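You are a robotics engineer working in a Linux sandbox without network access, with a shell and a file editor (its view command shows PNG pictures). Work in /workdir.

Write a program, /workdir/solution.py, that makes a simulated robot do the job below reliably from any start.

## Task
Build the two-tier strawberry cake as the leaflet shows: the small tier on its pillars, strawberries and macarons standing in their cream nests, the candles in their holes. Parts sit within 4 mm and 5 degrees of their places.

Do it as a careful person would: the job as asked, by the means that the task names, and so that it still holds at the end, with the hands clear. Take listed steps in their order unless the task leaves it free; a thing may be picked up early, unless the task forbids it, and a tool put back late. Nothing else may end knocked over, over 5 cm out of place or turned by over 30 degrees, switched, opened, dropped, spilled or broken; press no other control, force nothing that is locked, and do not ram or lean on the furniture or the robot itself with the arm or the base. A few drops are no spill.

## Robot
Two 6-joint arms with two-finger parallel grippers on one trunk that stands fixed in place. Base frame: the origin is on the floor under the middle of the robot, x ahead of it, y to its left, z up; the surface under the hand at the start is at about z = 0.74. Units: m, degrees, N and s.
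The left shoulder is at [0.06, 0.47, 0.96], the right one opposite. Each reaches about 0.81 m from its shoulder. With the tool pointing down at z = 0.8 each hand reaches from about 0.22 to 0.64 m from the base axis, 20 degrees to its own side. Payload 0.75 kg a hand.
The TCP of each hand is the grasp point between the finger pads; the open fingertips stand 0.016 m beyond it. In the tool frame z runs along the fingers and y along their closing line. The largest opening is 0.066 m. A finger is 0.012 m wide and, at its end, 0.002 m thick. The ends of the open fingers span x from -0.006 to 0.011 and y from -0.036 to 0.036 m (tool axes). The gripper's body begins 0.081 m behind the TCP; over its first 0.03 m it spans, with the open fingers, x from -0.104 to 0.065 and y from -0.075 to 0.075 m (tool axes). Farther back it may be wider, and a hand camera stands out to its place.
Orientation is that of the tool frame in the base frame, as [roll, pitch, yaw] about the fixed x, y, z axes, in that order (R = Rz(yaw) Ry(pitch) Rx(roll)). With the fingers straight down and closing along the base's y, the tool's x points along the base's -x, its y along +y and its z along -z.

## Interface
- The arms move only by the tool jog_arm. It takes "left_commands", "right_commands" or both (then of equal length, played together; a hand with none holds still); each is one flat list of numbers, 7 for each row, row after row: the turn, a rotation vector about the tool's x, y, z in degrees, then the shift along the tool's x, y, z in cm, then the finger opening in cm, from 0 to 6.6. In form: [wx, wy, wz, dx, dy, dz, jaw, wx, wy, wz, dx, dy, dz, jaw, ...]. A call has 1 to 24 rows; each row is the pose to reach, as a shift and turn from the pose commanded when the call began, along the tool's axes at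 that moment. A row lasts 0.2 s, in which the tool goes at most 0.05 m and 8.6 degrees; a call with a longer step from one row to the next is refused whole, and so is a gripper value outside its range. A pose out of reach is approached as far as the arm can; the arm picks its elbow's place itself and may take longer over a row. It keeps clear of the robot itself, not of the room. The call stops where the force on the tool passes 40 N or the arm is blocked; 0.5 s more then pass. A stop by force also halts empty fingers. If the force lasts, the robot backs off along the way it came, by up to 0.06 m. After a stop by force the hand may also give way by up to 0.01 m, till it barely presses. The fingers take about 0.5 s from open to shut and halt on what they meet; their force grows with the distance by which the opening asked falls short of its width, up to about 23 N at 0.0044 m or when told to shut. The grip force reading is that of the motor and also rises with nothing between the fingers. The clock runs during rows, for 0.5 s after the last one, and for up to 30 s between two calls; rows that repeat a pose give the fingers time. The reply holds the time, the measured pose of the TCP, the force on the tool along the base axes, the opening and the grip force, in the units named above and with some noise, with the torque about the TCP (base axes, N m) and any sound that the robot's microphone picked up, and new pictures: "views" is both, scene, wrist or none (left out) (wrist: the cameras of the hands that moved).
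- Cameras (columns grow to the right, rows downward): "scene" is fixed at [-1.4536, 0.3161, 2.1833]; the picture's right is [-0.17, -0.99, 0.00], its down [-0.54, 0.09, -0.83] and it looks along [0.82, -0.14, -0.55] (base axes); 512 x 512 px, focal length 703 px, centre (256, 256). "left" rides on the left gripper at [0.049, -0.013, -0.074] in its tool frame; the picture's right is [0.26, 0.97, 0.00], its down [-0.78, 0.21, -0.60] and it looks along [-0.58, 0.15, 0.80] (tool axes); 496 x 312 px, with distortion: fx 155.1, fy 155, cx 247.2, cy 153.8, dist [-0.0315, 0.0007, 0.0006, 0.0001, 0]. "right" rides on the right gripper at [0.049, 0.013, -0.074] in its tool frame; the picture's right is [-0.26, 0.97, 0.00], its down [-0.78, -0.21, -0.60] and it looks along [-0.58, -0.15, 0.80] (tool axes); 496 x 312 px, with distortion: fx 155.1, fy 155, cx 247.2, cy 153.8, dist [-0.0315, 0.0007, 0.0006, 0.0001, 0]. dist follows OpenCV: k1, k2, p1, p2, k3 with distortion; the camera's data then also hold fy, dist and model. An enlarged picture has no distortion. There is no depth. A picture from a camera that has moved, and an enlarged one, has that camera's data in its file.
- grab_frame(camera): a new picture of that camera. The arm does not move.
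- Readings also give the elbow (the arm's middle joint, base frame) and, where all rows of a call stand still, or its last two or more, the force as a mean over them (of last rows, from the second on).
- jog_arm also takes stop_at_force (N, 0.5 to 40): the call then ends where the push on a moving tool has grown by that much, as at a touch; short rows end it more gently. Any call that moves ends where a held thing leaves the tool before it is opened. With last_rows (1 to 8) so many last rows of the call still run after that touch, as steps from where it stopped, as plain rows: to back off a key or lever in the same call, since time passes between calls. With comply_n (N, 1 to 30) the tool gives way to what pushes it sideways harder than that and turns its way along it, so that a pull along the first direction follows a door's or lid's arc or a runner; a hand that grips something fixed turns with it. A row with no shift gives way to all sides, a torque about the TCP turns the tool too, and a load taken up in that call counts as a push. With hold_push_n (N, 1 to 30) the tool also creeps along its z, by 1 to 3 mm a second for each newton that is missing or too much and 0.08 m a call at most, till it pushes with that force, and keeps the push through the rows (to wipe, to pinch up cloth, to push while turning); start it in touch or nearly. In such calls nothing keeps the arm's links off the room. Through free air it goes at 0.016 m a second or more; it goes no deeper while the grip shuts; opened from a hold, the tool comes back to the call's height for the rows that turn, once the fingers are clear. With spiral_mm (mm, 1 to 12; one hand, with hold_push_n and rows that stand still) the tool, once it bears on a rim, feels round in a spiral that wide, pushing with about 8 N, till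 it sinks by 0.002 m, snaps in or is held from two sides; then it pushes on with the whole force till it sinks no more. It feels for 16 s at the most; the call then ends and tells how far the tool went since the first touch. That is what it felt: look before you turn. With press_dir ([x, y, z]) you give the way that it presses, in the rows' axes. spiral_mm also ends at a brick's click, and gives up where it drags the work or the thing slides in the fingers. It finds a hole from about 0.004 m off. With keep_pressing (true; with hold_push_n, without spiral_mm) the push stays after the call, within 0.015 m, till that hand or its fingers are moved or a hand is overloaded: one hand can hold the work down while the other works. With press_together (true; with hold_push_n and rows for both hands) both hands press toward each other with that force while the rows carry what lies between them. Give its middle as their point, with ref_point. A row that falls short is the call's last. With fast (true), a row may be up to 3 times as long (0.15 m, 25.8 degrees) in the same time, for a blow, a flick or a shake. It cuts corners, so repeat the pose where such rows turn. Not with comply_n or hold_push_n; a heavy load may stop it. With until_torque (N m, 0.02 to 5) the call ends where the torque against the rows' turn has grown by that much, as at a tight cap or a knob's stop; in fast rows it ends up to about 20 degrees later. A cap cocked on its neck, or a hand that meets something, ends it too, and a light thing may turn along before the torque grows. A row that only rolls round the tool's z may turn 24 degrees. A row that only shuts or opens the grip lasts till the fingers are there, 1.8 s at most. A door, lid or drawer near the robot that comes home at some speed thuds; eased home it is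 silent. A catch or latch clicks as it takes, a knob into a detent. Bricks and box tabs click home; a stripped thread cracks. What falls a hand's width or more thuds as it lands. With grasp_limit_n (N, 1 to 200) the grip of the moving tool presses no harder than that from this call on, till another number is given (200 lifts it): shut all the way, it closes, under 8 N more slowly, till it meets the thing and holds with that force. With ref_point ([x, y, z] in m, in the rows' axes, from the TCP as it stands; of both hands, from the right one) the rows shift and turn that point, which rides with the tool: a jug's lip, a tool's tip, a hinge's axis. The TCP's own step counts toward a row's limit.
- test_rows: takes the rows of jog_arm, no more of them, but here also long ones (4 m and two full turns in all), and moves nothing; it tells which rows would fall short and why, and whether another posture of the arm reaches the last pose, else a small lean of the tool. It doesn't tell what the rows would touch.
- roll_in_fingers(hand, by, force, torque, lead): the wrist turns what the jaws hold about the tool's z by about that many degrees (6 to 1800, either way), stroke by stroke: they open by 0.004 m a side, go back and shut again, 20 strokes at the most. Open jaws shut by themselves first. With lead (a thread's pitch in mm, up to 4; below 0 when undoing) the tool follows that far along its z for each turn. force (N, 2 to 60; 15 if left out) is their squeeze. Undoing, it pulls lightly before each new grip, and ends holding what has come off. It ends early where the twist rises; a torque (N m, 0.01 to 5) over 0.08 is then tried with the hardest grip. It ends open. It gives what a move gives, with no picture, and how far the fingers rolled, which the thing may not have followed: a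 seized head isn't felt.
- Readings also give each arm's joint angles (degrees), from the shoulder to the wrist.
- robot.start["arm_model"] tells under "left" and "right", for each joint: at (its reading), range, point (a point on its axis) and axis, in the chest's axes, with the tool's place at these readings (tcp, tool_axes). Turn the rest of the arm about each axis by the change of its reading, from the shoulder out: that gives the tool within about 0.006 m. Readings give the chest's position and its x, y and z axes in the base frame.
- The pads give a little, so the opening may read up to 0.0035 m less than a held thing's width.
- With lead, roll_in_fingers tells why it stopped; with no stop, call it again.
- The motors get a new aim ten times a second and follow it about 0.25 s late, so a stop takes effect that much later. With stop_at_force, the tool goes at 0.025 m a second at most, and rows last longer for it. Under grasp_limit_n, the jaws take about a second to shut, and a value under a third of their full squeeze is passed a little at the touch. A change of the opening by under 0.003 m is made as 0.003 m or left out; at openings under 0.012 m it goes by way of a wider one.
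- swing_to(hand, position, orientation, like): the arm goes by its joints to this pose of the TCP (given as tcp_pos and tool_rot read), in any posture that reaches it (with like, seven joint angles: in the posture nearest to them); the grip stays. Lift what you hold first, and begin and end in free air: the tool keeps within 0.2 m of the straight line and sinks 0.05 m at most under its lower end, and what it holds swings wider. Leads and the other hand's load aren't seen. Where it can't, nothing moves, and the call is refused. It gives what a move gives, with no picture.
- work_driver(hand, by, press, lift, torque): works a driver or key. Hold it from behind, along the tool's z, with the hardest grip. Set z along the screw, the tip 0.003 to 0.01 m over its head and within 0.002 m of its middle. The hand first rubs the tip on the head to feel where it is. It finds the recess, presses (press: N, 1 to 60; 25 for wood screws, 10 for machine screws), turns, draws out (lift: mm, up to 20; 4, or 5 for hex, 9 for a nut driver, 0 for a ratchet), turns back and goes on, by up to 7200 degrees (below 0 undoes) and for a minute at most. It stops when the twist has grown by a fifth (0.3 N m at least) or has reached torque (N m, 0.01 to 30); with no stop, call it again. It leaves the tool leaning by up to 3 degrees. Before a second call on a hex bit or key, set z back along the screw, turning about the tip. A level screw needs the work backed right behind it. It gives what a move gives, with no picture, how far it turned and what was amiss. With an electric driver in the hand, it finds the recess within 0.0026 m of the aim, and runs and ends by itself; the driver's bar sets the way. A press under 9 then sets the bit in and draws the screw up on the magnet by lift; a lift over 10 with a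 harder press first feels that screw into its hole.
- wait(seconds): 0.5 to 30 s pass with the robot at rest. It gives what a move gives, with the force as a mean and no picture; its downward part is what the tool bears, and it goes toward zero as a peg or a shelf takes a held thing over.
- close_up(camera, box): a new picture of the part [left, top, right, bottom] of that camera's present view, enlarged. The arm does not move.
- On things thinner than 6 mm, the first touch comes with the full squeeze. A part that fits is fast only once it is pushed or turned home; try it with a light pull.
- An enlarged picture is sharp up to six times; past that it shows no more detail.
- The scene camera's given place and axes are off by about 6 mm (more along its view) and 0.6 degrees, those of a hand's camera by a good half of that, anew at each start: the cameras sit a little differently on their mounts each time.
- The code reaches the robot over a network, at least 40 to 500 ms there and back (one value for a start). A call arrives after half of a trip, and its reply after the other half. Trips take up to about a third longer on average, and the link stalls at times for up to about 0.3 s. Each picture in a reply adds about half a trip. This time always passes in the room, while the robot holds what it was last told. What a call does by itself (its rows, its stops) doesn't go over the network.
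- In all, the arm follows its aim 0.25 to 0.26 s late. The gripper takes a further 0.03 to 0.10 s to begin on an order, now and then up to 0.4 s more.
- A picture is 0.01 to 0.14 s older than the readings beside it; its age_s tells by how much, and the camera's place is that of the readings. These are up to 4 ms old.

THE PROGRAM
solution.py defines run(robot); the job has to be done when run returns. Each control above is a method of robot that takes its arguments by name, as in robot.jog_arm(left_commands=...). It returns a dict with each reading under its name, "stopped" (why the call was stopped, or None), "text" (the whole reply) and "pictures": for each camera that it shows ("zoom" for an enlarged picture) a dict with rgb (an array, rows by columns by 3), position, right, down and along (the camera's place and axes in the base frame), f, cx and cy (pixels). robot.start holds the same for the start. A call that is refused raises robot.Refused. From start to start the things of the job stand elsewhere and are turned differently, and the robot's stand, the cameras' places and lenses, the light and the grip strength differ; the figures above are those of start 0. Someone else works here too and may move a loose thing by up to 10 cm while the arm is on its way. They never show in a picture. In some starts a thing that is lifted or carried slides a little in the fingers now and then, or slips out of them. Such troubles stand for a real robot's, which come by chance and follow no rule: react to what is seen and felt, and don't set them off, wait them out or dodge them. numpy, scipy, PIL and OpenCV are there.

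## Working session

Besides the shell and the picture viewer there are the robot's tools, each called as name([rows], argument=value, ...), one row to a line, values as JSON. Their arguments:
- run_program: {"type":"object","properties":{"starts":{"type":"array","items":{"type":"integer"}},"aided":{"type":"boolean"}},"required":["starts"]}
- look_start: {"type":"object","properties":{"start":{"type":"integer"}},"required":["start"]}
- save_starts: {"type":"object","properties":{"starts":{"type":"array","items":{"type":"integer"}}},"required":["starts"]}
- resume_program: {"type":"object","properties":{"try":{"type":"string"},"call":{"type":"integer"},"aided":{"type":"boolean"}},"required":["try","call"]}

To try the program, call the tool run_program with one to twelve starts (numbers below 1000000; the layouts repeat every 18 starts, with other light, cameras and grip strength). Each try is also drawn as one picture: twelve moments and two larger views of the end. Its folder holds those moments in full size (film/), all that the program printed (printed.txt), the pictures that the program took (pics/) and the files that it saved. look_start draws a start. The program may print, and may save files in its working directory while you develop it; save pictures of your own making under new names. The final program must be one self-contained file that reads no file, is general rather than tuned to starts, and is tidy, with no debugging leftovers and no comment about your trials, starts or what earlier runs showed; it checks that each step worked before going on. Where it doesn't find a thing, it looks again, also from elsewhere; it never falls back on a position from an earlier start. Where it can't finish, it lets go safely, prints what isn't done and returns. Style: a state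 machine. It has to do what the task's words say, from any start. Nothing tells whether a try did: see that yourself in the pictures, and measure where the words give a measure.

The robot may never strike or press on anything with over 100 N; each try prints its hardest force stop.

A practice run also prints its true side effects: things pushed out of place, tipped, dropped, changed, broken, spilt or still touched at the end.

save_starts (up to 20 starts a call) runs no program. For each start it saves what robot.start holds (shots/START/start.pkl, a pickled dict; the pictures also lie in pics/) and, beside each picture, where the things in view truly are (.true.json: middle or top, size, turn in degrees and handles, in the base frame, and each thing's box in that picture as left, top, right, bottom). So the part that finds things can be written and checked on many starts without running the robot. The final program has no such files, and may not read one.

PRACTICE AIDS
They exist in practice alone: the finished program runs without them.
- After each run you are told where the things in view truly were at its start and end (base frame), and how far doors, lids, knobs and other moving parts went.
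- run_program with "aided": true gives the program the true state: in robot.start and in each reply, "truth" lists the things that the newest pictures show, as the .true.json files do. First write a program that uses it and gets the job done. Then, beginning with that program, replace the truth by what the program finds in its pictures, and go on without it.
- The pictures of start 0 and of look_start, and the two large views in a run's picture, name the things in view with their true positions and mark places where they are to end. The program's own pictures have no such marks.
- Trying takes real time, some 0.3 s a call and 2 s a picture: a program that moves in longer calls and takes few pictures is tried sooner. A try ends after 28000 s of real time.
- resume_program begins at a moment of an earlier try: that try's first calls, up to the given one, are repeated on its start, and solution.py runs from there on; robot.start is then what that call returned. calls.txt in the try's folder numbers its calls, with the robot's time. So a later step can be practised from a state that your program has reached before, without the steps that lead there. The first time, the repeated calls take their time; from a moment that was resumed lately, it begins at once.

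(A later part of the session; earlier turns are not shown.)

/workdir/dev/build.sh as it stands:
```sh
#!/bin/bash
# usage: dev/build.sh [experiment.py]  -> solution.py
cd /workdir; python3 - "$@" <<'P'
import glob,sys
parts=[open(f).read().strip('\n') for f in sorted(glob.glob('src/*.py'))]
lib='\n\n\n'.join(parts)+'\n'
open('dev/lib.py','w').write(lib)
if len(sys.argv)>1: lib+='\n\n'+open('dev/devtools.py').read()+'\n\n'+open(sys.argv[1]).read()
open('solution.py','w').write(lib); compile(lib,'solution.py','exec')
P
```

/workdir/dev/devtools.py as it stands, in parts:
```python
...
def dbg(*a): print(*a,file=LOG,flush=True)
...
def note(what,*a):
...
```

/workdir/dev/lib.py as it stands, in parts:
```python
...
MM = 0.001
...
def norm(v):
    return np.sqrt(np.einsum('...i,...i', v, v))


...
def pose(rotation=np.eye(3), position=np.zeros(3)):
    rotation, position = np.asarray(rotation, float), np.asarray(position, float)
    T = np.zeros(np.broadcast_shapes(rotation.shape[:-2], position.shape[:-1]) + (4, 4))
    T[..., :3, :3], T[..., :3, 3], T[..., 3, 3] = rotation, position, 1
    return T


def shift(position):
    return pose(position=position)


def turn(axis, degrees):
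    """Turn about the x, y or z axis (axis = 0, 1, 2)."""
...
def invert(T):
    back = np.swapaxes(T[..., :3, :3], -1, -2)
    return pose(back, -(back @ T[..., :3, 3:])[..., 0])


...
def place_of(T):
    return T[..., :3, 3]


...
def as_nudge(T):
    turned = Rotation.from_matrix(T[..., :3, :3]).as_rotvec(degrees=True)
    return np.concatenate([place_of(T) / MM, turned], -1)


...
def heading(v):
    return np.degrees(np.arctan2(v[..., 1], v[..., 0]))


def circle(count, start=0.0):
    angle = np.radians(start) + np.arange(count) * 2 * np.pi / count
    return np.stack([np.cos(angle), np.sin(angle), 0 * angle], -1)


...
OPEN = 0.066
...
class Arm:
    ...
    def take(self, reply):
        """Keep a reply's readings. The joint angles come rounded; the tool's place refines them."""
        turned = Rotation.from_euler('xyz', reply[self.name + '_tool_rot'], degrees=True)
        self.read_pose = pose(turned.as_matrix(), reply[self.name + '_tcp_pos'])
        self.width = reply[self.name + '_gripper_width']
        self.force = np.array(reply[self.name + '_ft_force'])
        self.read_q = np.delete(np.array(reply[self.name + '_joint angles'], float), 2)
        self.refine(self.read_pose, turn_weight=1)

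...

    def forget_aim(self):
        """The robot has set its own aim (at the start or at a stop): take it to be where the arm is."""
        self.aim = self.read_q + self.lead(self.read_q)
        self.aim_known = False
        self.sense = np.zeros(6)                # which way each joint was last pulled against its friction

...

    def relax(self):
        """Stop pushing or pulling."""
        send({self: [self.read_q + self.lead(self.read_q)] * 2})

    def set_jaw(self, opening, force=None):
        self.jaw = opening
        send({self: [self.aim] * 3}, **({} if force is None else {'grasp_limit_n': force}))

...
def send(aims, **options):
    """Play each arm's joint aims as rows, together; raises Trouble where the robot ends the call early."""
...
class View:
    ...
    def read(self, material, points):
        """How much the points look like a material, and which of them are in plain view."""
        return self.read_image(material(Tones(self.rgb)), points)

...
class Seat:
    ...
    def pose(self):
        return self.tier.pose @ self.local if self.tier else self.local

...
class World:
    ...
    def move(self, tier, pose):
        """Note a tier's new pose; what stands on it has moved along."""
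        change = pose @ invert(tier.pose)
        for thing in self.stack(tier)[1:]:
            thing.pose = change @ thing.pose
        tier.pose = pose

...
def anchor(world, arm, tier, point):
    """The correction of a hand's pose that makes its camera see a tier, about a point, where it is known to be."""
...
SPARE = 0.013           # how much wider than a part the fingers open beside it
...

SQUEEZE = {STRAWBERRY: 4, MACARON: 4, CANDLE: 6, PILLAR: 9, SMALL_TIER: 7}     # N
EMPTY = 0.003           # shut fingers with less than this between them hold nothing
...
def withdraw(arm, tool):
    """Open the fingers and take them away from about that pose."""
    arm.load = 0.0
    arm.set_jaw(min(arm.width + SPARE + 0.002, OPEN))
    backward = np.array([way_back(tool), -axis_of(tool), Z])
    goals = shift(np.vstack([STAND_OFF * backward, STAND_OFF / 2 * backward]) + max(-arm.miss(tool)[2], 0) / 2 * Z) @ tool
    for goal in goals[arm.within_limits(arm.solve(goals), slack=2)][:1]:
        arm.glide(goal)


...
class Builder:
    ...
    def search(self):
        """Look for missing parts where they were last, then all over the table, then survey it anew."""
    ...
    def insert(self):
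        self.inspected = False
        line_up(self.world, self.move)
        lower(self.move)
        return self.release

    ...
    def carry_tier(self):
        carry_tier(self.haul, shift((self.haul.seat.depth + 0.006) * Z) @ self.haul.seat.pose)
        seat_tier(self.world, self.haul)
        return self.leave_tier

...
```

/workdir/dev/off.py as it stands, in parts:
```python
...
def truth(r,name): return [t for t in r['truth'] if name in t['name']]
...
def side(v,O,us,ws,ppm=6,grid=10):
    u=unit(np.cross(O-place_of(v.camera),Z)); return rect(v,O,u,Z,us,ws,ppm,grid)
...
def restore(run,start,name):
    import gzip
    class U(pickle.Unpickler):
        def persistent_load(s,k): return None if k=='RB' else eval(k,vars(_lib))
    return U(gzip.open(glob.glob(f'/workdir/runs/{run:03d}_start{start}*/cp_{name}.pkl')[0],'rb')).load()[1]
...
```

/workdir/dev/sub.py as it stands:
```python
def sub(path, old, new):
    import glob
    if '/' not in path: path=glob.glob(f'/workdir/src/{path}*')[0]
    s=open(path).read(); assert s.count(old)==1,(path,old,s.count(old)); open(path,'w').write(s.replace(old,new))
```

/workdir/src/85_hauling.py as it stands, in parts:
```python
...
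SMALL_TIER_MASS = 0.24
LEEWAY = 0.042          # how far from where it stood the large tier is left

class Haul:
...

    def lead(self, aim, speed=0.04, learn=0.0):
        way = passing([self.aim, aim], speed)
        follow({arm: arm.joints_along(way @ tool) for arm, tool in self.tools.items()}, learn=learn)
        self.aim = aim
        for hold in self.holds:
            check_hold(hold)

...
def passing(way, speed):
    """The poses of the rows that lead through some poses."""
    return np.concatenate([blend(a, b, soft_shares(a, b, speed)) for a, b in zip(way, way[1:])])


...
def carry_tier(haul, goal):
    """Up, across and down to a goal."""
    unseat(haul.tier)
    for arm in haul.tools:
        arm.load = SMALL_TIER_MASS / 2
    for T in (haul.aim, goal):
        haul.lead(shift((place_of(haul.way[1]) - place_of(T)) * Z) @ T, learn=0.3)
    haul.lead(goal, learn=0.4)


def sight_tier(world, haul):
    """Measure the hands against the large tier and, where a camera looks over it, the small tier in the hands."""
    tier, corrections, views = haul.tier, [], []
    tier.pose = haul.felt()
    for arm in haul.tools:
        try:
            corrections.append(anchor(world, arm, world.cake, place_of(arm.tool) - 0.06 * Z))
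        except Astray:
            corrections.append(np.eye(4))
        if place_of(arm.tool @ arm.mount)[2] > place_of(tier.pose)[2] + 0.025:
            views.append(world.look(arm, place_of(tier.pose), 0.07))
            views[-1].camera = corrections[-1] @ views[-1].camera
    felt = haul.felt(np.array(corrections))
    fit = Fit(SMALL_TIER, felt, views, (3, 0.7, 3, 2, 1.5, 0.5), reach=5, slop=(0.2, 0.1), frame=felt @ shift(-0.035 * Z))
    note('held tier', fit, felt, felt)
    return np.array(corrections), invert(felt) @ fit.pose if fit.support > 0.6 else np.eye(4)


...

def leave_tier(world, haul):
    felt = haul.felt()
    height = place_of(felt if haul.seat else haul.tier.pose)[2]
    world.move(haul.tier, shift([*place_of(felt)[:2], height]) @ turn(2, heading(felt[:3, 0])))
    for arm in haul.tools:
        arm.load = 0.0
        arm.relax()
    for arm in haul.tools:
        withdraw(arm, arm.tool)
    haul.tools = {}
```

View /workdir/dev/m.png

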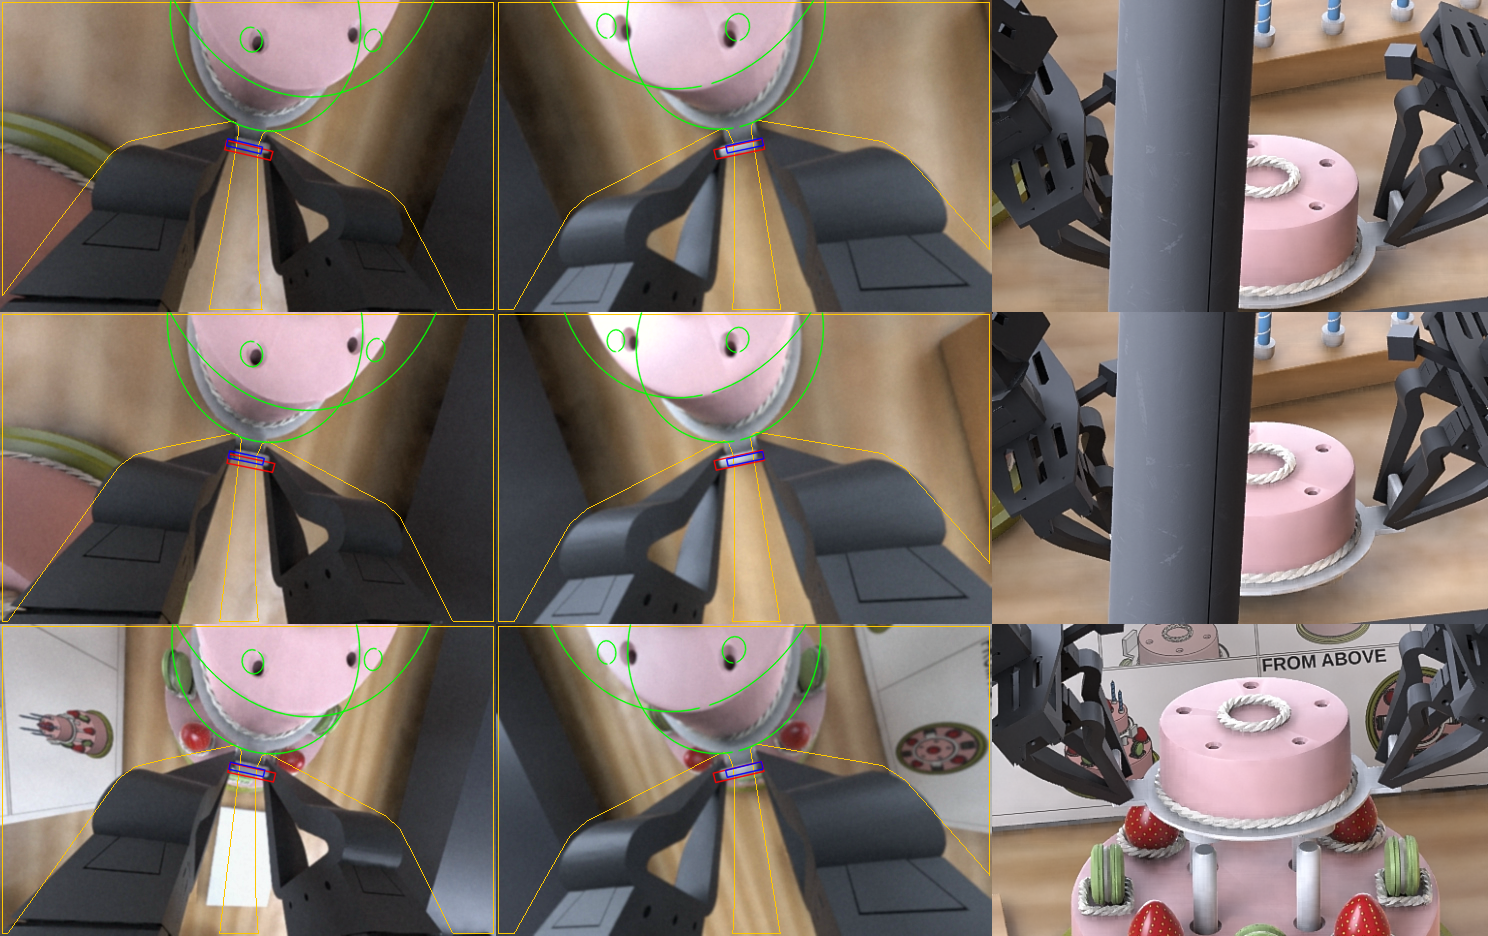

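```bash
cd /workdir && python3 - <<'P'
import sys; sys.path.insert(0,'dev')
from sub import sub
s=open('src/85_hauling.py').read()
a=s.index("def sight_tier("); b=s.index("def leave_tier(")
s=s[:a]+'''def sight_hands(world, haul):
    """The corrections of the hands' poses that their views of the large tier call for."""
    haul.tier.pose = haul.felt()
    for arm in haul.tools:
        try:
            yield anchor(world, arm, world.cake, place_of(arm.tool) - 0.06 * Z)
        except Astray:
            yield np.eye(4)


def line_up_tier(haul, hover, corrections):
    """Come to a pose over the pillars from the same side again and again, till both hands are there."""
    for attempt in range(4):
        felt = haul.felt(corrections)
        miss = as_nudge(invert(hover) @ felt)
        note('tier line', miss)
        if attempt and np.all(np.abs(miss) < np.array([0.6, 0.6, 2, 9, 1, 0.6]) * (1 + attempt / 4)):
            return
        aim = hover @ invert(felt) @ haul.aim
        haul.lead(shift([-0.009, 0, 0.008]) @ aim)
        haul.lead(aim)


def seat_tier(world, haul):
    """Line the sockets up with the pillars and let the tier down; if it rests on their tops, try a little to each side."""
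    seat, corrections = haul.seat, np.array(list(sight_hands(world, haul)))

    def height():
        return place_of(haul.felt(corrections))[2] - place_of(seat.pose)[2]

    for offset in SOCKET_SEARCH:
        line_up_tier(haul, shift(offset + (seat.depth + 0.008) * Z) @ seat.pose, corrections)
        above = haul.aim
        haul.lead(shift((0.004 - height()) * Z) @ above)
        note('tier down', offset / MM, height() / MM, as_nudge(invert(seat.pose) @ haul.felt(corrections)))
        if height() < seat.depth - 0.002:
            haul.lead(shift(-height() * Z) @ haul.aim)
            break
        haul.lead(above)
    haul.tier.seat = seat


'''+s[b:]
s=s.replace("LEEWAY = 0.042 ","SOCKET_SEARCH = np.vstack([0 * Z, 0.0022 * circle(6), 0.004 * circle(8, 20), 0 * Z])\nLEEWAY = 0.042 ")
s=s.replace("@ T, learn=0.3)","@ T, speed=0.06, learn=0.3)")
open('src/85_hauling.py','w').write(s)
sub('80','SMALL_TIER: 7}','SMALL_TIER: 5}')
sub('90','self.haul.seat.depth + 0.006','self.haul.seat.depth + 0.009')
P
cat > dev/e6.py <<'P'
def RESUME(rb):
    b=restore('/workdir/runs/039_start0/cp_623.pkl'); b.world.failures=[]
    return b
def shot(name):
    r=RB.close_up(camera='scene',box=[200,150,330,280])
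    t=truth(r['truth'],'small'); c=truth(r['truth'],'large'); dbg(name,RB.last['time_s'],t and ((np.array(t[0]['centre'])-c[0]['centre'])*1000-[0,0,113],t[0]['yaw']-c[0]['yaw'],t[0]['tilt']),c[0]['centre'],[a.width for a in H.tools])
def seat_tier(world,haul):
    global H; H=haul
    seat, corrections = haul.seat, np.array(list(sight_hands(world, haul)))
    def height(): return place_of(haul.felt(corrections))[2] - place_of(seat.pose)[2]
    for offset in np.array([[0,0,0],[2,0,0],[-2,0,0],[0,2,0],[0,-2,0],[3.5,0,0],[-3.5,0,0],[0,3.5,0],[0,-3.5,0],[0,0,0]])*MM:
        line_up_tier(haul, shift(offset + (seat.depth + 0.008) * Z) @ seat.pose, corrections)
        above = haul.aim; shot('   hover')
        haul.lead(shift((0.004 - height()) * Z) @ above)
        dbg('DOWN', offset / MM, (place_of(haul.felt(corrections))-place_of(seat.pose))/MM); shot('   down')
        haul.lead(above)
    haul.lead(shift(-height() * Z) @ above); dbg(height()); shot('end')
    haul.tier.seat = seat
STOP=lambda b:b.world.small_tier.seat and not b.doubts
MOST_TROUBLES=4
P
dev/build.sh dev/e6.py
```

```text
(no output)
```

resume_program(try="039_start0", call=623, aided=true)

```text
start 0: the program ran to its end; ended at 1437 s after 145 calls; force stops 0; side effects: none; picture: runs/043_start0/film.png
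truly, at the start (base frame, m): large cake tier middle [0.545, 0.018, 0.781], turned -92.0 degrees; small cake tier middle [0.382, -0.251, 0.774], turned -52.0 degrees; cake pillar middle [0.578, -0.243, 0.798], turned -82.0 degrees; cake pillar middle [0.585, -0.295, 0.798], turned -82.0 degrees; cake pillar middle [0.593, -0.346, 0.798], turned -82.0 degrees; cake pillar middle [0.6, -0.398, 0.798], turned -82.0 degrees; birthday candle middle [0.525, -0.237, 0.788], turned -82.0 degrees; birthday candle middle [0.531, -0.282, 0.788], turned -82.0 degrees; birthday candle middle [0.538, -0.328, 0.788], turned -82.0 degrees; birthday candle middle [0.544, -0.373, 0.788], turned -82.0 degrees; birthday candle middle [0.55, -0.419, 0.788], turned -82.0 degrees; hulled strawberry middle [0.284, 0.009, 0.759], turned -70.0 degrees; hulled strawberry middle [0.505, 0.239, 0.767], turned 152.0 degrees; hulled strawberry middle [0.692, 0.319, 0.759], turned -104.0 degrees; hulled strawberry middle [0.314, 0.123, 0.759], turned 47.0 degrees; hulled strawberry middle [0.684, 0.242, 0.759], turned 104.0 degrees
truly, at the end (base frame, m): large cake tier middle [0.505, 0.031, 0.781], turned -96.0 degrees; small cake tier middle [0.505, 0.031, 0.892], turned -96.0 degrees; cake pillar middle [0.539, 0.058, 0.818], turned 5.0 degrees; cake pillar middle [0.479, 0.065, 0.818], turned -32.0 degrees; cake pillar middle [0.532, -0.003, 0.818], turned -41.0 degrees; cake pillar middle [0.472, 0.004, 0.818], turned -40.0 degrees; birthday candle middle [0.524, -0.237, 0.788], turned -82.0 degrees; birthday candle middle [0.531, -0.282, 0.788], turned -82.0 degrees; birthday candle middle [0.537, -0.328, 0.788], turned -82.0 degrees; birthday candle middle [0.544, -0.373, 0.788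], turned -82.0 degrees; birthday candle middle [0.55, -0.419, 0.788], turned -82.0 degrees; hulled strawberry middle [0.44, -0.022, 0.835], turned -151.0 degrees; hulled strawberry middle [0.453, 0.097, 0.835], turned 133.0 degrees; hulled strawberry middle [0.692, 0.319, 0.759], turned -104.0 degrees; hulled strawberry middle [0.559, -0.035, 0.835], turned 23.0 degrees; hulled strawberry middle [0.572, 0.084, 0.835], turned 83.0 degrees
```

```bash
cd /workdir; cut -c1-140 runs/043_start0/dbg.txt | awk '/tier line/{n++; last=$0; next} {if(n){print n" x"last; n=0}; print}' | head -100
```

```text
><lambda> [623] t1134
>choose_haul [623] t1134
HAUL [623] t1134 small tier c3.2 (386,-249,-51°) (363,-214,-73°) (340,-179,-95°)  [('right', 22)]
 [626] near sup 0.97 [86] [83] [-0.8  1.5 -0.5  0.1 -0.   0.1]
 [629] take [-0.9 -1.8 -1.3]
 [630] width 0.0267 0.028
>locate [635] t1169
 [641] small sup 0.96 [177 165] [173 155] [ 1.7 -6.6  0.9 -0.1  0.   3.4]
>choose_haul [641] t1178
HAUL [641] t1178 small tier c2.4 (343,-188,-92°) (343,-188,-92°) (508,31,-95°) (508,31,-95°) seat [('left', 30), ('right', 30)]
 [645] near sup 1.00 [82] [82] [ 3.5 -0.6 -1.1  0.9 -0.1  0.3]
 [647] near sup 0.90 [78] [70] [ 1.8 -2.  -0.3 -1.1 -0.2 -0.6]
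 [649] take [ 2.1  0.4 -1.4]
 [650] width 0.0265 0.028
 [653] take [ 0.5  1.5 -1.6]
 [654] width 0.0248 0.028
 [660] anchor left sup 0.78 [55] [43] [-0.  -0.7 -0.3 -0.3 -0.1  0.1]
 [661] anchor right sup 0.75 [53] [40] [ 0.1  1.3 -0.8  0.2 -0.1 -0.3]
3 x [665] tier line [ 0.8 -0.  -0.2 -0.   0.2  0.1]
   hover 1239.3 (array([-1., -1., 10.]), 0.0, 1) [0.505, 0.031, 0.781] [0.0238, 0.0235]
DOWN [0. 0. 0.] [ 2.9 -0.8 11.4]
   down 1242.1 (array([ 2., -1.,  9.]), 0.0, 0) [0.505, 0.031, 0.78] [0.0238, 0.0238]
3 x [673] tier line [ 0.5  0.4 -0.4 -0.   0.2  0.1]
   hover 1255.1 (array([ 2.,  0., 13.]), 0.0, 0) [0.505, 0.031, 0.781] [0.0238, 0.0238]
DOWN [2. 0. 0.] [ 5.3 -0.   9.7]
   down 1257.9 (array([6., 0., 7.]), 0.0, 4) [0.505, 0.031, 0.78] [0.024, 0.0243]
3 x [681] tier line [-0.5  0.4  0.2 -0.   0.2  0.1]
   hover 1271.1 (array([-2.,  1., 14.]), 0.0, 0) [0.505, 0.031, 0.781] [0.0235, 0.0235]
DOWN [-2.  0.  0.] [ 1.1  0.9 10.3]
   down 1273.9 (array([0., 1., 9.]), 0.0, 0) [0.505, 0.031, 0.78] [0.0238, 0.0238]
3 x [689] tier line [ 0.6  0.5  0.4 -0.  -0.8 -0.2]
   hover 1286.9 (array([ 0.,  1., 15.]), 0.0, 1) [0.505, 0.031, 0.781] [0.0235, 0.0235]
DOWN [0. 2. 0.] [3.8 2.2 8.8]
   down 1289.8 (array([4., 2., 8.]), -1.0, 3) [0.505, 0.031, 0.78] [0.0238, 0.024]
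3 x [697] tier line [ 0.8  0.3 -0.   0.  -0.   0. ]
   hover 1302.8 (array([ 0., -3., 15.]), 0.0, 1) [0.505, 0.031, 0.781] [0.0235, 0.0238]
DOWN [ 0. -2.  0.] [ 3.1 -1.2  9.8]
   down 1305.6 (array([ 3., -1.,  8.]), 0.0, 3) [0.505, 0.031, 0.781] [0.0238, 0.024]
4 x [707] tier line [ 1.3 -0.   0.5  0.   0.  -0.1]
   hover 1328.9 (array([ 3.,  1., 14.]), 0.0, 1) [0.505, 0.031, 0.781] [0.0238, 0.0235]
DOWN [3.5 0.  0. ] [6.1 0.6 9.3]
   down 1331.6 (array([7., 1., 7.]), 0.0, 4) [0.505, 0.031, 0.78] [0.0238, 0.0243]
3 x [717] tier line [-0.5  0.8  0.2 -0.  -0.  -0.1]
   hover 1345.1 (array([-4.,  1., 14.]), 0.0, 0) [0.505, 0.031, 0.781] [0.0238, 0.0235]
DOWN [-3.5  0.   0. ] [-0.8  1.4  9.3]
   down 1347.9 (array([-3.,  1.,  7.]), 0.0, 3) [0.505, 0.031, 0.781] [0.0238, 0.0238]
4 x [727] tier line [ 0.1 -0.6  0.4  0.  -0.1  0.2]
   hover 1366.0 (array([-1.,  4., 15.]), 0.0, 1) [0.505, 0.031, 0.781] [0.0238, 0.0235]
DOWN [0.  3.5 0. ] [ 4.   4.4 10.7]
   down 1368.8 (array([3., 5., 9.]), 0.0, 0) [0.505, 0.031, 0.78] [0.0238, 0.0238]
3 x [735] tier line [ 0.5 -0.7 -0.2  0.   0.3 -0.4]
   hover 1381.8 (array([-1., -4., 14.]), -1.0, 0) [0.505, 0.031, 0.781] [0.0238, 0.0238]
DOWN [ 0.  -3.5  0. ] [ 1.8 -3.3 10.5]
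   down 1384.5 (array([ 1., -3.,  9.]), -1.0, 0) [0.505, 0.031, 0.78] [0.0238, 0.0238]
3 x [743] tier line [-0.2 -0.8 -0.   0.  -0.6  0. ]
   hover 1397.7 (array([-1.,  0., 15.]), 0.0, 1) [0.505, 0.031, 0.781] [0.0235, 0.0238]
DOWN [0. 0. 0.] [3.1 0.5 9.7]
   down 1400.4 (array([2., 1., 9.]), 0.0, 0) [0.505, 0.031, 0.78] [0.0238, 0.0238]
0.009696846406170523
end 1405.8 (array([2., 0., 9.]), 0.0, 0) [0.505, 0.031, 0.78] [0.0238, 0.0238]
>locate [755] t1418
 [759] cake sup 0.77 [119] [92] [ 0.3 -0.4 -0.4 -0.4 -0.1  0.3]
 [759] seat []
 [762] anchor left sup 0.68 [77] [52] [ 0.3  0.3  0.3  0.1  0.1 -0.1]
 [765] anchor left sup 0.85 [62] [53] [-0.7  0.9 -0.   0.1 -0.  -0.1]
 [768] anchor left sup 0.76 [54] [41] [ 0.5 -0.4  0.3  0.2 -0.2 -0.2]
 [768] seat again sup 0.87 [167 161 160] [150 137 139] [-0.   0.1 -0.4  0.4 -0.1  0.1]
real 608 cpu 5 sim 1437.1 {'jog_arm': array([110. , 570.9]), 'close_up': array([35. , 33.9])}
```

```bash
cd /workdir && python3 - <<'P'
import sys; sys.path.insert(0,'dev')
from sub import sub
s=open('src/85_hauling.py').read()
a=s.index("def line_up_tier("); b=s.index("def leave_tier(")
s=s[:a]+'''def line_up_tier(haul, hover, corrections):
    """Come straight down to a pose over the pillars again and again, till both hands are there."""
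    for attempt in range(5):
        felt = haul.felt(corrections)
        miss = as_nudge(invert(hover) @ felt)
        note('tier line', miss)
        if attempt and np.all(np.abs(miss) < np.array([0.6, 0.6, 1.5, 9, 0.7, 0.6]) * (1 + attempt / 4)):
            return
        haul.lead(*shift([[-0.008, 0, 0.013], [0, 0, 0.013], [0, 0, 0]]) @ hover @ invert(felt) @ haul.aim)


def seat_tier(world, haul):
    """Set the mouths of the sockets lightly on the pillars; they take the tier in as the fingers let go."""
    seat, corrections, drift = haul.seat, np.array(list(sight_hands(world, haul))), np.zeros(3)
    for attempt in range(4):
        line_up_tier(haul, shift((seat.depth + 0.007) * Z - drift) @ seat.pose, corrections)
        hover = haul.aim
        haul.lead(shift(-0.006 * Z) @ hover)
        miss = (place_of(haul.felt(corrections)) - place_of(seat.pose)) * [1, 1, 0]
        note('tier down', drift / MM, (place_of(haul.felt(corrections)) - place_of(seat.pose)) / MM)
        if norm(miss) < (1.1 + 0.3 * attempt) * MM or attempt == 3:
            break
        drift += 0.7 * miss
        haul.lead(hover)
    haul.tier.seat = seat


'''+s[b:]
s=s.replace("SOCKET_SEARCH = np.vstack([0 * Z, 0.0022 * circle(6), 0.004 * circle(8, 20), 0 * Z])\n","")
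open('src/85_hauling.py','w').write(s)
sub('85','''    def lead(self, aim, speed=0.04, learn=0.0):
        way = passing([self.aim, aim], speed)''','''    def lead(self, *aims, speed=0.04, learn=0.0):
        way = passing([self.aim, *aims], speed)''')
sub('85','''        self.aim = aim
''','''        self.aim = aims[-1]
''')
sub('85','''    height = place_of(felt if haul.seat else haul.tier.pose)[2]
    world.move(haul.tier, shift([*place_of(felt)[:2], height]) @ turn(2, heading(felt[:3, 0])))
    for arm in haul.tools:
        arm.load = 0.0
        arm.relax()
''','''    level = shift([*place_of(felt)[:2], place_of(haul.way[0])[2]]) @ turn(2, heading(felt[:3, 0]))
    world.move(haul.tier, haul.tier.seat.pose if haul.tier.seat else level)
    for arm in haul.tools:
        arm.load = 0.0
    send({arm: [arm.resting_aim()] * 2 for arm in haul.tools})
    for arm in haul.tools:
        arm.jaw = arm.width + SPARE
    send({arm: [arm.aim] * 5 for arm in haul.tools})
''')
sub('85','''        withdraw(arm, arm.tool)
    haul.tools = {}''','''        retreat(arm, arm.tool)
    haul.tools = {}''')
sub('80','''    """Open the fingers and take them away from about that pose."""
    arm.load = 0.0
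    arm.set_jaw(min(arm.width + SPARE + 0.002, OPEN))
''','''    arm.load = 0.0
    arm.set_jaw(min(arm.width + SPARE + 0.002, OPEN))
    retreat(arm, tool)


def retreat(arm, tool):
    """Take the open fingers away from about that pose."""
''')
sub('20','''    def relax(self):
        """Stop pushing or pulling."""
        send({self: [self.read_q + self.lead(self.read_q)] * 2})

''','')
sub('20','''    def forget_aim(self):''','''    def resting_aim(self):
        """The aim with which the arm neither pushes nor pulls."""
        return self.read_q + self.lead(self.read_q)

    def forget_aim(self):''')
sub('20','''        self.aim = self.read_q + self.lead(self.read_q)
''','''        self.aim = self.resting_aim()
''')
sub('20','''        aim = self.read_q + self.lead(self.read_q)
''','''        aim = self.resting_aim()
''')
sub('20','''        self.force = np.array(reply[self.name + '_ft_force'])
''','')
P
grep -n "relax" src/*.py
cat > dev/e5.py <<'P'
def RESUME(rb):
    b=restore('/workdir/runs/039_start0/cp_623.pkl'); b.world.failures=[]
    return b
MOST_TROUBLES=6
P
dev/build.sh dev/e5.py
cat > dev/p.sh <<'P'
#!/bin/bash
# usage: p.sh START [from-call] [all]
f=$(ls -d /workdir/runs/*_start$1 | tail -1)/dbg.txt
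python3 - "$f" "${2:-0}" "${3:-}" "${4:-99999}" <<'Q'
import sys,re
lo=int(sys.argv[2]); hi=int(sys.argv[4]); mode=sys.argv[3]; n=0; out=[]
for l in open(sys.argv[1]):
    m=re.search(r'\[(\d+)\]',l[:40])
    if m and not l.startswith('   '): n=int(m[1])
    if not lo<=n<=hi: continue
    l=l.rstrip()[:150]
    if mode!='all' and l.startswith(' ['):
        s=re.search(r'sup ([\d.]+)',l)
        if not(s and float(s[1])<.55 or re.search('seat again|tier down|found.*err [1-9]\d|found.*tilt|cal ',l) or mode and re.search(mode,l)): continue
    if l.startswith('   TRUE') and out and out[-1].startswith(('MOVE','   TRUE')): out[-1]+=' |'+l[7:]; continue
    out.append(l)
print('\n'.join(out))
Q
P
```

```text
(no output)
```

resume_program(try="039_start0", call=623, aided=true)

```text
start 0: the program ran to its end; ended at 2153 s after 557 calls; force stops 0; side effects: none; picture: runs/044_start0/film.png
truly, at the start (base frame, m): large cake tier middle [0.545, 0.018, 0.781], turned -92.0 degrees; small cake tier middle [0.382, -0.251, 0.774], turned -52.0 degrees; cake pillar middle [0.578, -0.243, 0.798], turned -82.0 degrees; cake pillar middle [0.585, -0.295, 0.798], turned -82.0 degrees; cake pillar middle [0.593, -0.346, 0.798], turned -82.0 degrees; cake pillar middle [0.6, -0.398, 0.798], turned -82.0 degrees; birthday candle middle [0.525, -0.237, 0.788], turned -82.0 degrees; birthday candle middle [0.531, -0.282, 0.788], turned -82.0 degrees; birthday candle middle [0.538, -0.328, 0.788], turned -82.0 degrees; birthday candle middle [0.544, -0.373, 0.788], turned -82.0 degrees; birthday candle middle [0.55, -0.419, 0.788], turned -82.0 degrees; hulled strawberry middle [0.284, 0.009, 0.759], turned -70.0 degrees; hulled strawberry middle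 [0.505, 0.239, 0.767], turned 152.0 degrees; hulled strawberry middle [0.692, 0.319, 0.759], turned -104.0 degrees; hulled strawberry middle [0.314, 0.123, 0.759], turned 47.0 degrees; hulled strawberry middle [0.684, 0.242, 0.759], turned 104.0 degrees
truly, at the end (base frame, m): large cake tier middle [0.505, 0.031, 0.781], turned -96.0 degrees; small cake tier middle [0.505, 0.031, 0.892], turned -96.0 degrees; cake pillar middle [0.539, 0.058, 0.818], turned 7.0 degrees; cake pillar middle [0.478, 0.064, 0.818], turned -40.0 degrees; cake pillar middle [0.532, -0.003, 0.818], turned -39.0 degrees; cake pillar middle [0.471, 0.004, 0.818], turned -40.0 degrees; birthday candle middle [0.522, 0.069, 0.942], turned 37.0 degrees; birthday candle middle [0.547, 0.026, 0.942], turned 41.0 degrees; birthday candle middle [0.474, 0.059, 0.942], turned -132.0 degrees; birthday candle middle [0.514, -0.011, 0.942], turned -9.0 degrees; birthday candle middle [0.468, 0.01, 0.942], turned 2.0 degrees; hulled strawberry middle [0.439, -0.022, 0.835], turned -151.0 degrees; hulled strawberry middle [0.452, 0.097, 0.835], turned 133.0 degrees; hulled strawberry middle [0.505, 0.031, 0.939], turned -150.0 degrees; hulled strawberry middle [0.558, -0.035, 0.835], turned 23.0 degrees; hulled strawberry middle [0.571, 0.083, 0.835], turned 83.0 degrees
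reach: the strawberry is not where it was
insert: the candle does not go into its seat
insert: the candle could not be lined up with its seat
insert: the candle does not go into its seat
The cake is built.
```

```bash
cd /workdir; dev/p.sh 0 0 'tier line|lower|width' | head -100
```

```text
><lambda> [623] t1134
>choose_haul [623] t1134
HAUL [623] t1134 small tier c3.2 (386,-249,-51°) (363,-214,-73°) (340,-179,-95°)  [('right', 22)]
 [629] width 0.0265 0.028
>locate [634] t1166
>choose_haul [640] t1175
HAUL [640] t1175 small tier c2.4 (346,-187,-90°) (346,-187,-90°) (508,31,-95°) (508,31,-95°) seat [('left', 30), ('right', 30)]
 [650] width 0.0262 0.028
 [654] width 0.024 0.028
 [661] tier line [-1.3  2.4  6.   0.  -1.7  0.5]
 [663] tier line [-0.2  0.2  1.4  0.   0.1 -0.5]
 [664] tier down [0. 0. 0.] [ 0.   0.2 14. ]
>locate [668] t1249
 [681] seat again sup 0.84 [166 161 155] [141 132 130] [-1.4  0.1 -0.4  0.3 -0.2 -0.1]
>examine [681] t1268
MOVE [689] t1285 strawberry left c0.5 (693,323,759) -> (507,31,925) tilt 32/29
 [692] near sup 0.06 [70] [4] [-0.9  2.7 -0.2  0.  -0.1  0.1]
 [693] near sup 0.07 [70] [5] [-0.4  3.3 -0.2 -0.1  0.  -0. ]
TROUBLE [693] reach the strawberry is not where it was ['reach', 'come_near']
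>recover [693] t1293
>search [693] t1293
>examine [702] t1307
MOVE [711] t1328 strawberry left c0.6 (745,328,759) -> (507,31,925) tilt 40/37
 [721] width 0.0305 0.0293
 [764] lower 13.2812 2.0023 [-0.2 -0.9 -3.5]
 [765] lower 4.2023 2.3868 [-0.9 -1.   0.3]
   TRUE [0.1 1.1 0.9] 0
MOVE [771] t1412 candle right c0.7 (528,-235,788) -> (524,70,918) tilt 52/52
 [776] width 0.0065 0.0076
 [793] lower 15.7516 0.8325 [ -0.1   0.5 -11.3]
 [794] lower 5.5 1.9849 [ 0.2 -0.7 -7. ]
 [795] lower 7.6849 1.8799 [ 0.6 -0.4  0.8]
   TRUE [0.2 0.7 0.3] 0
MOVE [801] t1474 candle right c0.6 (535,-280,788) -> (549,27,918) tilt 45/45
 [810] width 0.006 0.0076
 [831] lower 14.7936 8.81 [ -1.9  -0.7 -19.3]
TROUBLE [831] insert the candle does not go into its seat ['insert', 'lower']
>recover [831] t1541
>recover_held [831] t1541
TROUBLE [896] insert the candle could not be lined up with its seat ['insert', 'line_up']
>recover [896] t1658
>recover_held [896] t1658
 [911] lower 12.2838 2.1821 [  0.1   1.2 -12.7]
 [912] lower 5.5 8.0961 [ -0.7   0.9 -13.1]
TROUBLE [912] insert the candle does not go into its seat ['insert', 'lower']
>recover [912] t1680
>recover_held [912] t1680
 [936] lower 15.8587 0.5944 [ -1.7   0.1 -11.1]
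 [937] lower 5.5 0.79 [-2.   0.1 -5.8]
 [938] lower 6.49 1.5879 [-2.1  0.4 -0.1]
   TRUE [ 0.2 -0.8 -0.3] 0
MOVE [944] t1723 candle left c4.0 (516,-10,941) -> (549,27,918) tilt 37/37
 [953] width 0.0067 0.0076
 [971] lower 15.1473 0.9882 [ -1.1  -0.9 -11.5]
 [972] lower 5.5 0.6775 [-0.8 -1.7 -5.7]
 [973] lower 6.3775 1.2248 [-1.2 -2.2  0.2]
   TRUE [ 0.3 -0.7 -0.6] 0
MOVE [979] t1792 candle right c0.4 (541,-326,788) -> (476,59,918) tilt 36/37
 [990] width 0.0067 0.0076
 [1020] lower 13.0861 1.8026 [ -0.4   1.3 -12.3]
 [1021] lower 5.5 0.3891 [-0.2  2.  -5.4]
 [1022] lower 6.0891 1.9787 [-0.4  1.8 -0.9]
   TRUE [ 0.4  0.1 -0.5] 0
MOVE [1028] t1894 candle right c0.2 (548,-372,788) -> (516,-10,918) tilt 29/30
 [1037] width 0.0065 0.0076
 [1070] lower 12.5043 1.1268 [ -1.6  -0.  -11.6]
 [1071] lower 5.5 3.2334 [-1.9 -0.2 -8.2]
 [1072] lower 5.5 1.6371 [-1.8 -0.  -1.1]
   TRUE [ 0.2  0.2 -0.3] 0
MOVE [1078] t1982 candle right c0.2 (554,-417,788) -> (471,10,918) tilt 30/30
 [1087] width 0.0067 0.0076
 [1107] lower 14.0162 2.2889 [ -1.   -0.8 -12.8]
 [1108] lower 5.5 1.6845 [-0.7 -0.6 -6.7]
 [1109] lower 7.3845 3.6709 [-1.  -0.9 -1.3]
 [1110] lower 1.9863 2.4645 [-0.8 -0.9  1.9]
   TRUE [-0.6  0.3 -0.3] 0
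>inspect [1116] t2053
 [1136] anchor right sup 0.54 [67] [36] [ 0.1 -0.2  1.4 -0.6  0.4 -0.9]
 [1155] seat again sup 0.87 [47 48  0] [41 42  0] [ 0.6  0.7  0.1 -0.9 -0.7 -2.2]
 [1167] seat again sup 0.93 [47 48  0] [42 46  0] [-0.6 -1.6  0.2 -1.4  0.7  6. ]
 [1178] seat again sup 0.87 [19 67 63] [14 66 49] [-0.5 -0.6 -0.6  0.  -0.2 -0.4]
>finish [1178] t2146
   TRUE [ 0. -0. -2.] 0 0.0 | [-0.8 -0.2 -0.1] 0 | [ 0.2 -1.8 -0.1] 0 | [ 0.8  0.2 -0.1] 0 | [-0.2  0.8 -0.1] 0 | [-0.1 -1.  -0. ] 0 | [ 0.1 -0.5 -0.5] 0 | [ 0.3  0.4 -0.9] 0 | [-1.1  0.5 -0.8] 0 | [-0.5 -0.9 -0.3] 0 | [ 0.2 -0.2  0. ] 0 | [-0.2 -0.8  0. ] 0 | [-0.8  0.2  0. ] 0 | [ 0.8 -0.2  0. ] 0 | [-0.2  0.1  0.9] 0
real 1035 cpu 59 sim 2152.6 {'jog_arm': array([326. , 852.8]), 'close_up': array([231. , 125.5])}<stdin>:10: SyntaxWarning: invalid escape sequence '\d'
```

```bash
cd /workdir; ls; ls dev runs | head -120; wc -l src/*.py; cat dev/build.sh; cat dev/p.sh
```

```text
dev
pics
runs
shots
solution.py
src
start0
dev:
__pycache__
base.py
build.sh
cal2.pkl
devtools.py
e0.py
e1.py
e2.py
e3.py
e4.py
e5.py
e6.py
f.py
fing.py
fit.py
fit2.py
fit3.py
fit4.py
fric.py
id.py
id2.py
kin0.py
lib.py
lib_old.py
m.png
m2.png
m3.png
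mk.py
mont.py
off.py
p.sh
s.py
sc0.png
sc1.png
sc2.png
sight.pkl
src_v1
sub.py
sum.py
sum2.py
t.py
t10.py
t11.py
t12.py
t13.py
t14.py
t2.py
t20.py
t21.py
t22.py
t23.py
t24.py
t3.py
t4.py
t5.py
t6.py
t7.py
t8.py
t9.py
tr.py

runs:
002_start1
003_start12
004_start12
005_start12
006_start12
007_start17
008_start17
009_start12
009_start2
009_start7
010_start12
010_start2
010_start7
011_start2
012_start2
013_start2
014_start2
015_start2
016_start2
017_start2
018_start2
019_start7
020_start7
021_start7
022_start1
022_start13
023_start1
023_start13
024_start1
024_start13
024_start6
024_start9
025_start1
025_start6
025_start9
026_start0
026_start1
026_start3
026_start9
027_start0
027_start3
027_start5
027_start9
028_start0
029_start0
030_start0
031_start0
032_start0
033_start0
034_start0
035_start0
036_start0
037_start0
038_start0
039_start0
040_start0
041_start0
   122 src/10_geometry.py
   266 src/20_arm.py
   187 src/30_vision.py
   211 src/40_shapes.py
   130 src/50_calibration.py
   248 src/55_world.py
   137 src/60_search.py
   201 src/65_looking.py
   182 src/70_planning.py
   240 src/80_handling.py
   275 src/85_hauling.py
   319 src/90_builder.py
  2518 total
#!/bin/bash
# usage: dev/build.sh [experiment.py]  -> solution.py
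cd /workdir; python3 - "$@" <<'P'
import glob,sys
parts=[open(f).read().strip('\n') for f in sorted(glob.glob('src/*.py'))]
lib='\n\n\n'.join(parts)+'\n'
open('dev/lib.py','w').write(lib)
if len(sys.argv)>1: lib+='\n\n'+open('dev/devtools.py').read()+'\n\n'+open(sys.argv[1]).read()
open('solution.py','w').write(lib); compile(lib,'solution.py','exec')
P
#!/bin/bash
# usage: p.sh START [from-call] [all]
f=$(ls -d /workdir/runs/*_start$1 | tail -1)/dbg.txt
python3 - "$f" "${2:-0}" "${3:-}" "${4:-99999}" <<'Q'
import sys,re
lo=int(sys.argv[2]); hi=int(sys.argv[4]); mode=sys.argv[3]; n=0; out=[]
for l in open(sys.argv[1]):
    m=re.search(r'\[(\d+)\]',l[:40])
    if m and not l.startswith('   '): n=int(m[1])
    if not lo<=n<=hi: continue
    l=l.rstrip()[:150]
    if mode!='all' and l.startswith(' ['):
        s=re.search(r'sup ([\d.]+)',l)
        if not(s and float(s[1])<.55 or re.search('seat again|tier down|found.*err [1-9]\d|found.*tilt|cal ',l) or mode and re.search(mode,l)): continue
    if l.startswith('   TRUE') and out and out[-1].startswith(('MOVE','   TRUE')): out[-1]+=' |'+l[7:]; continue
    out.append(l)
print('\n'.join(out))
Q
```

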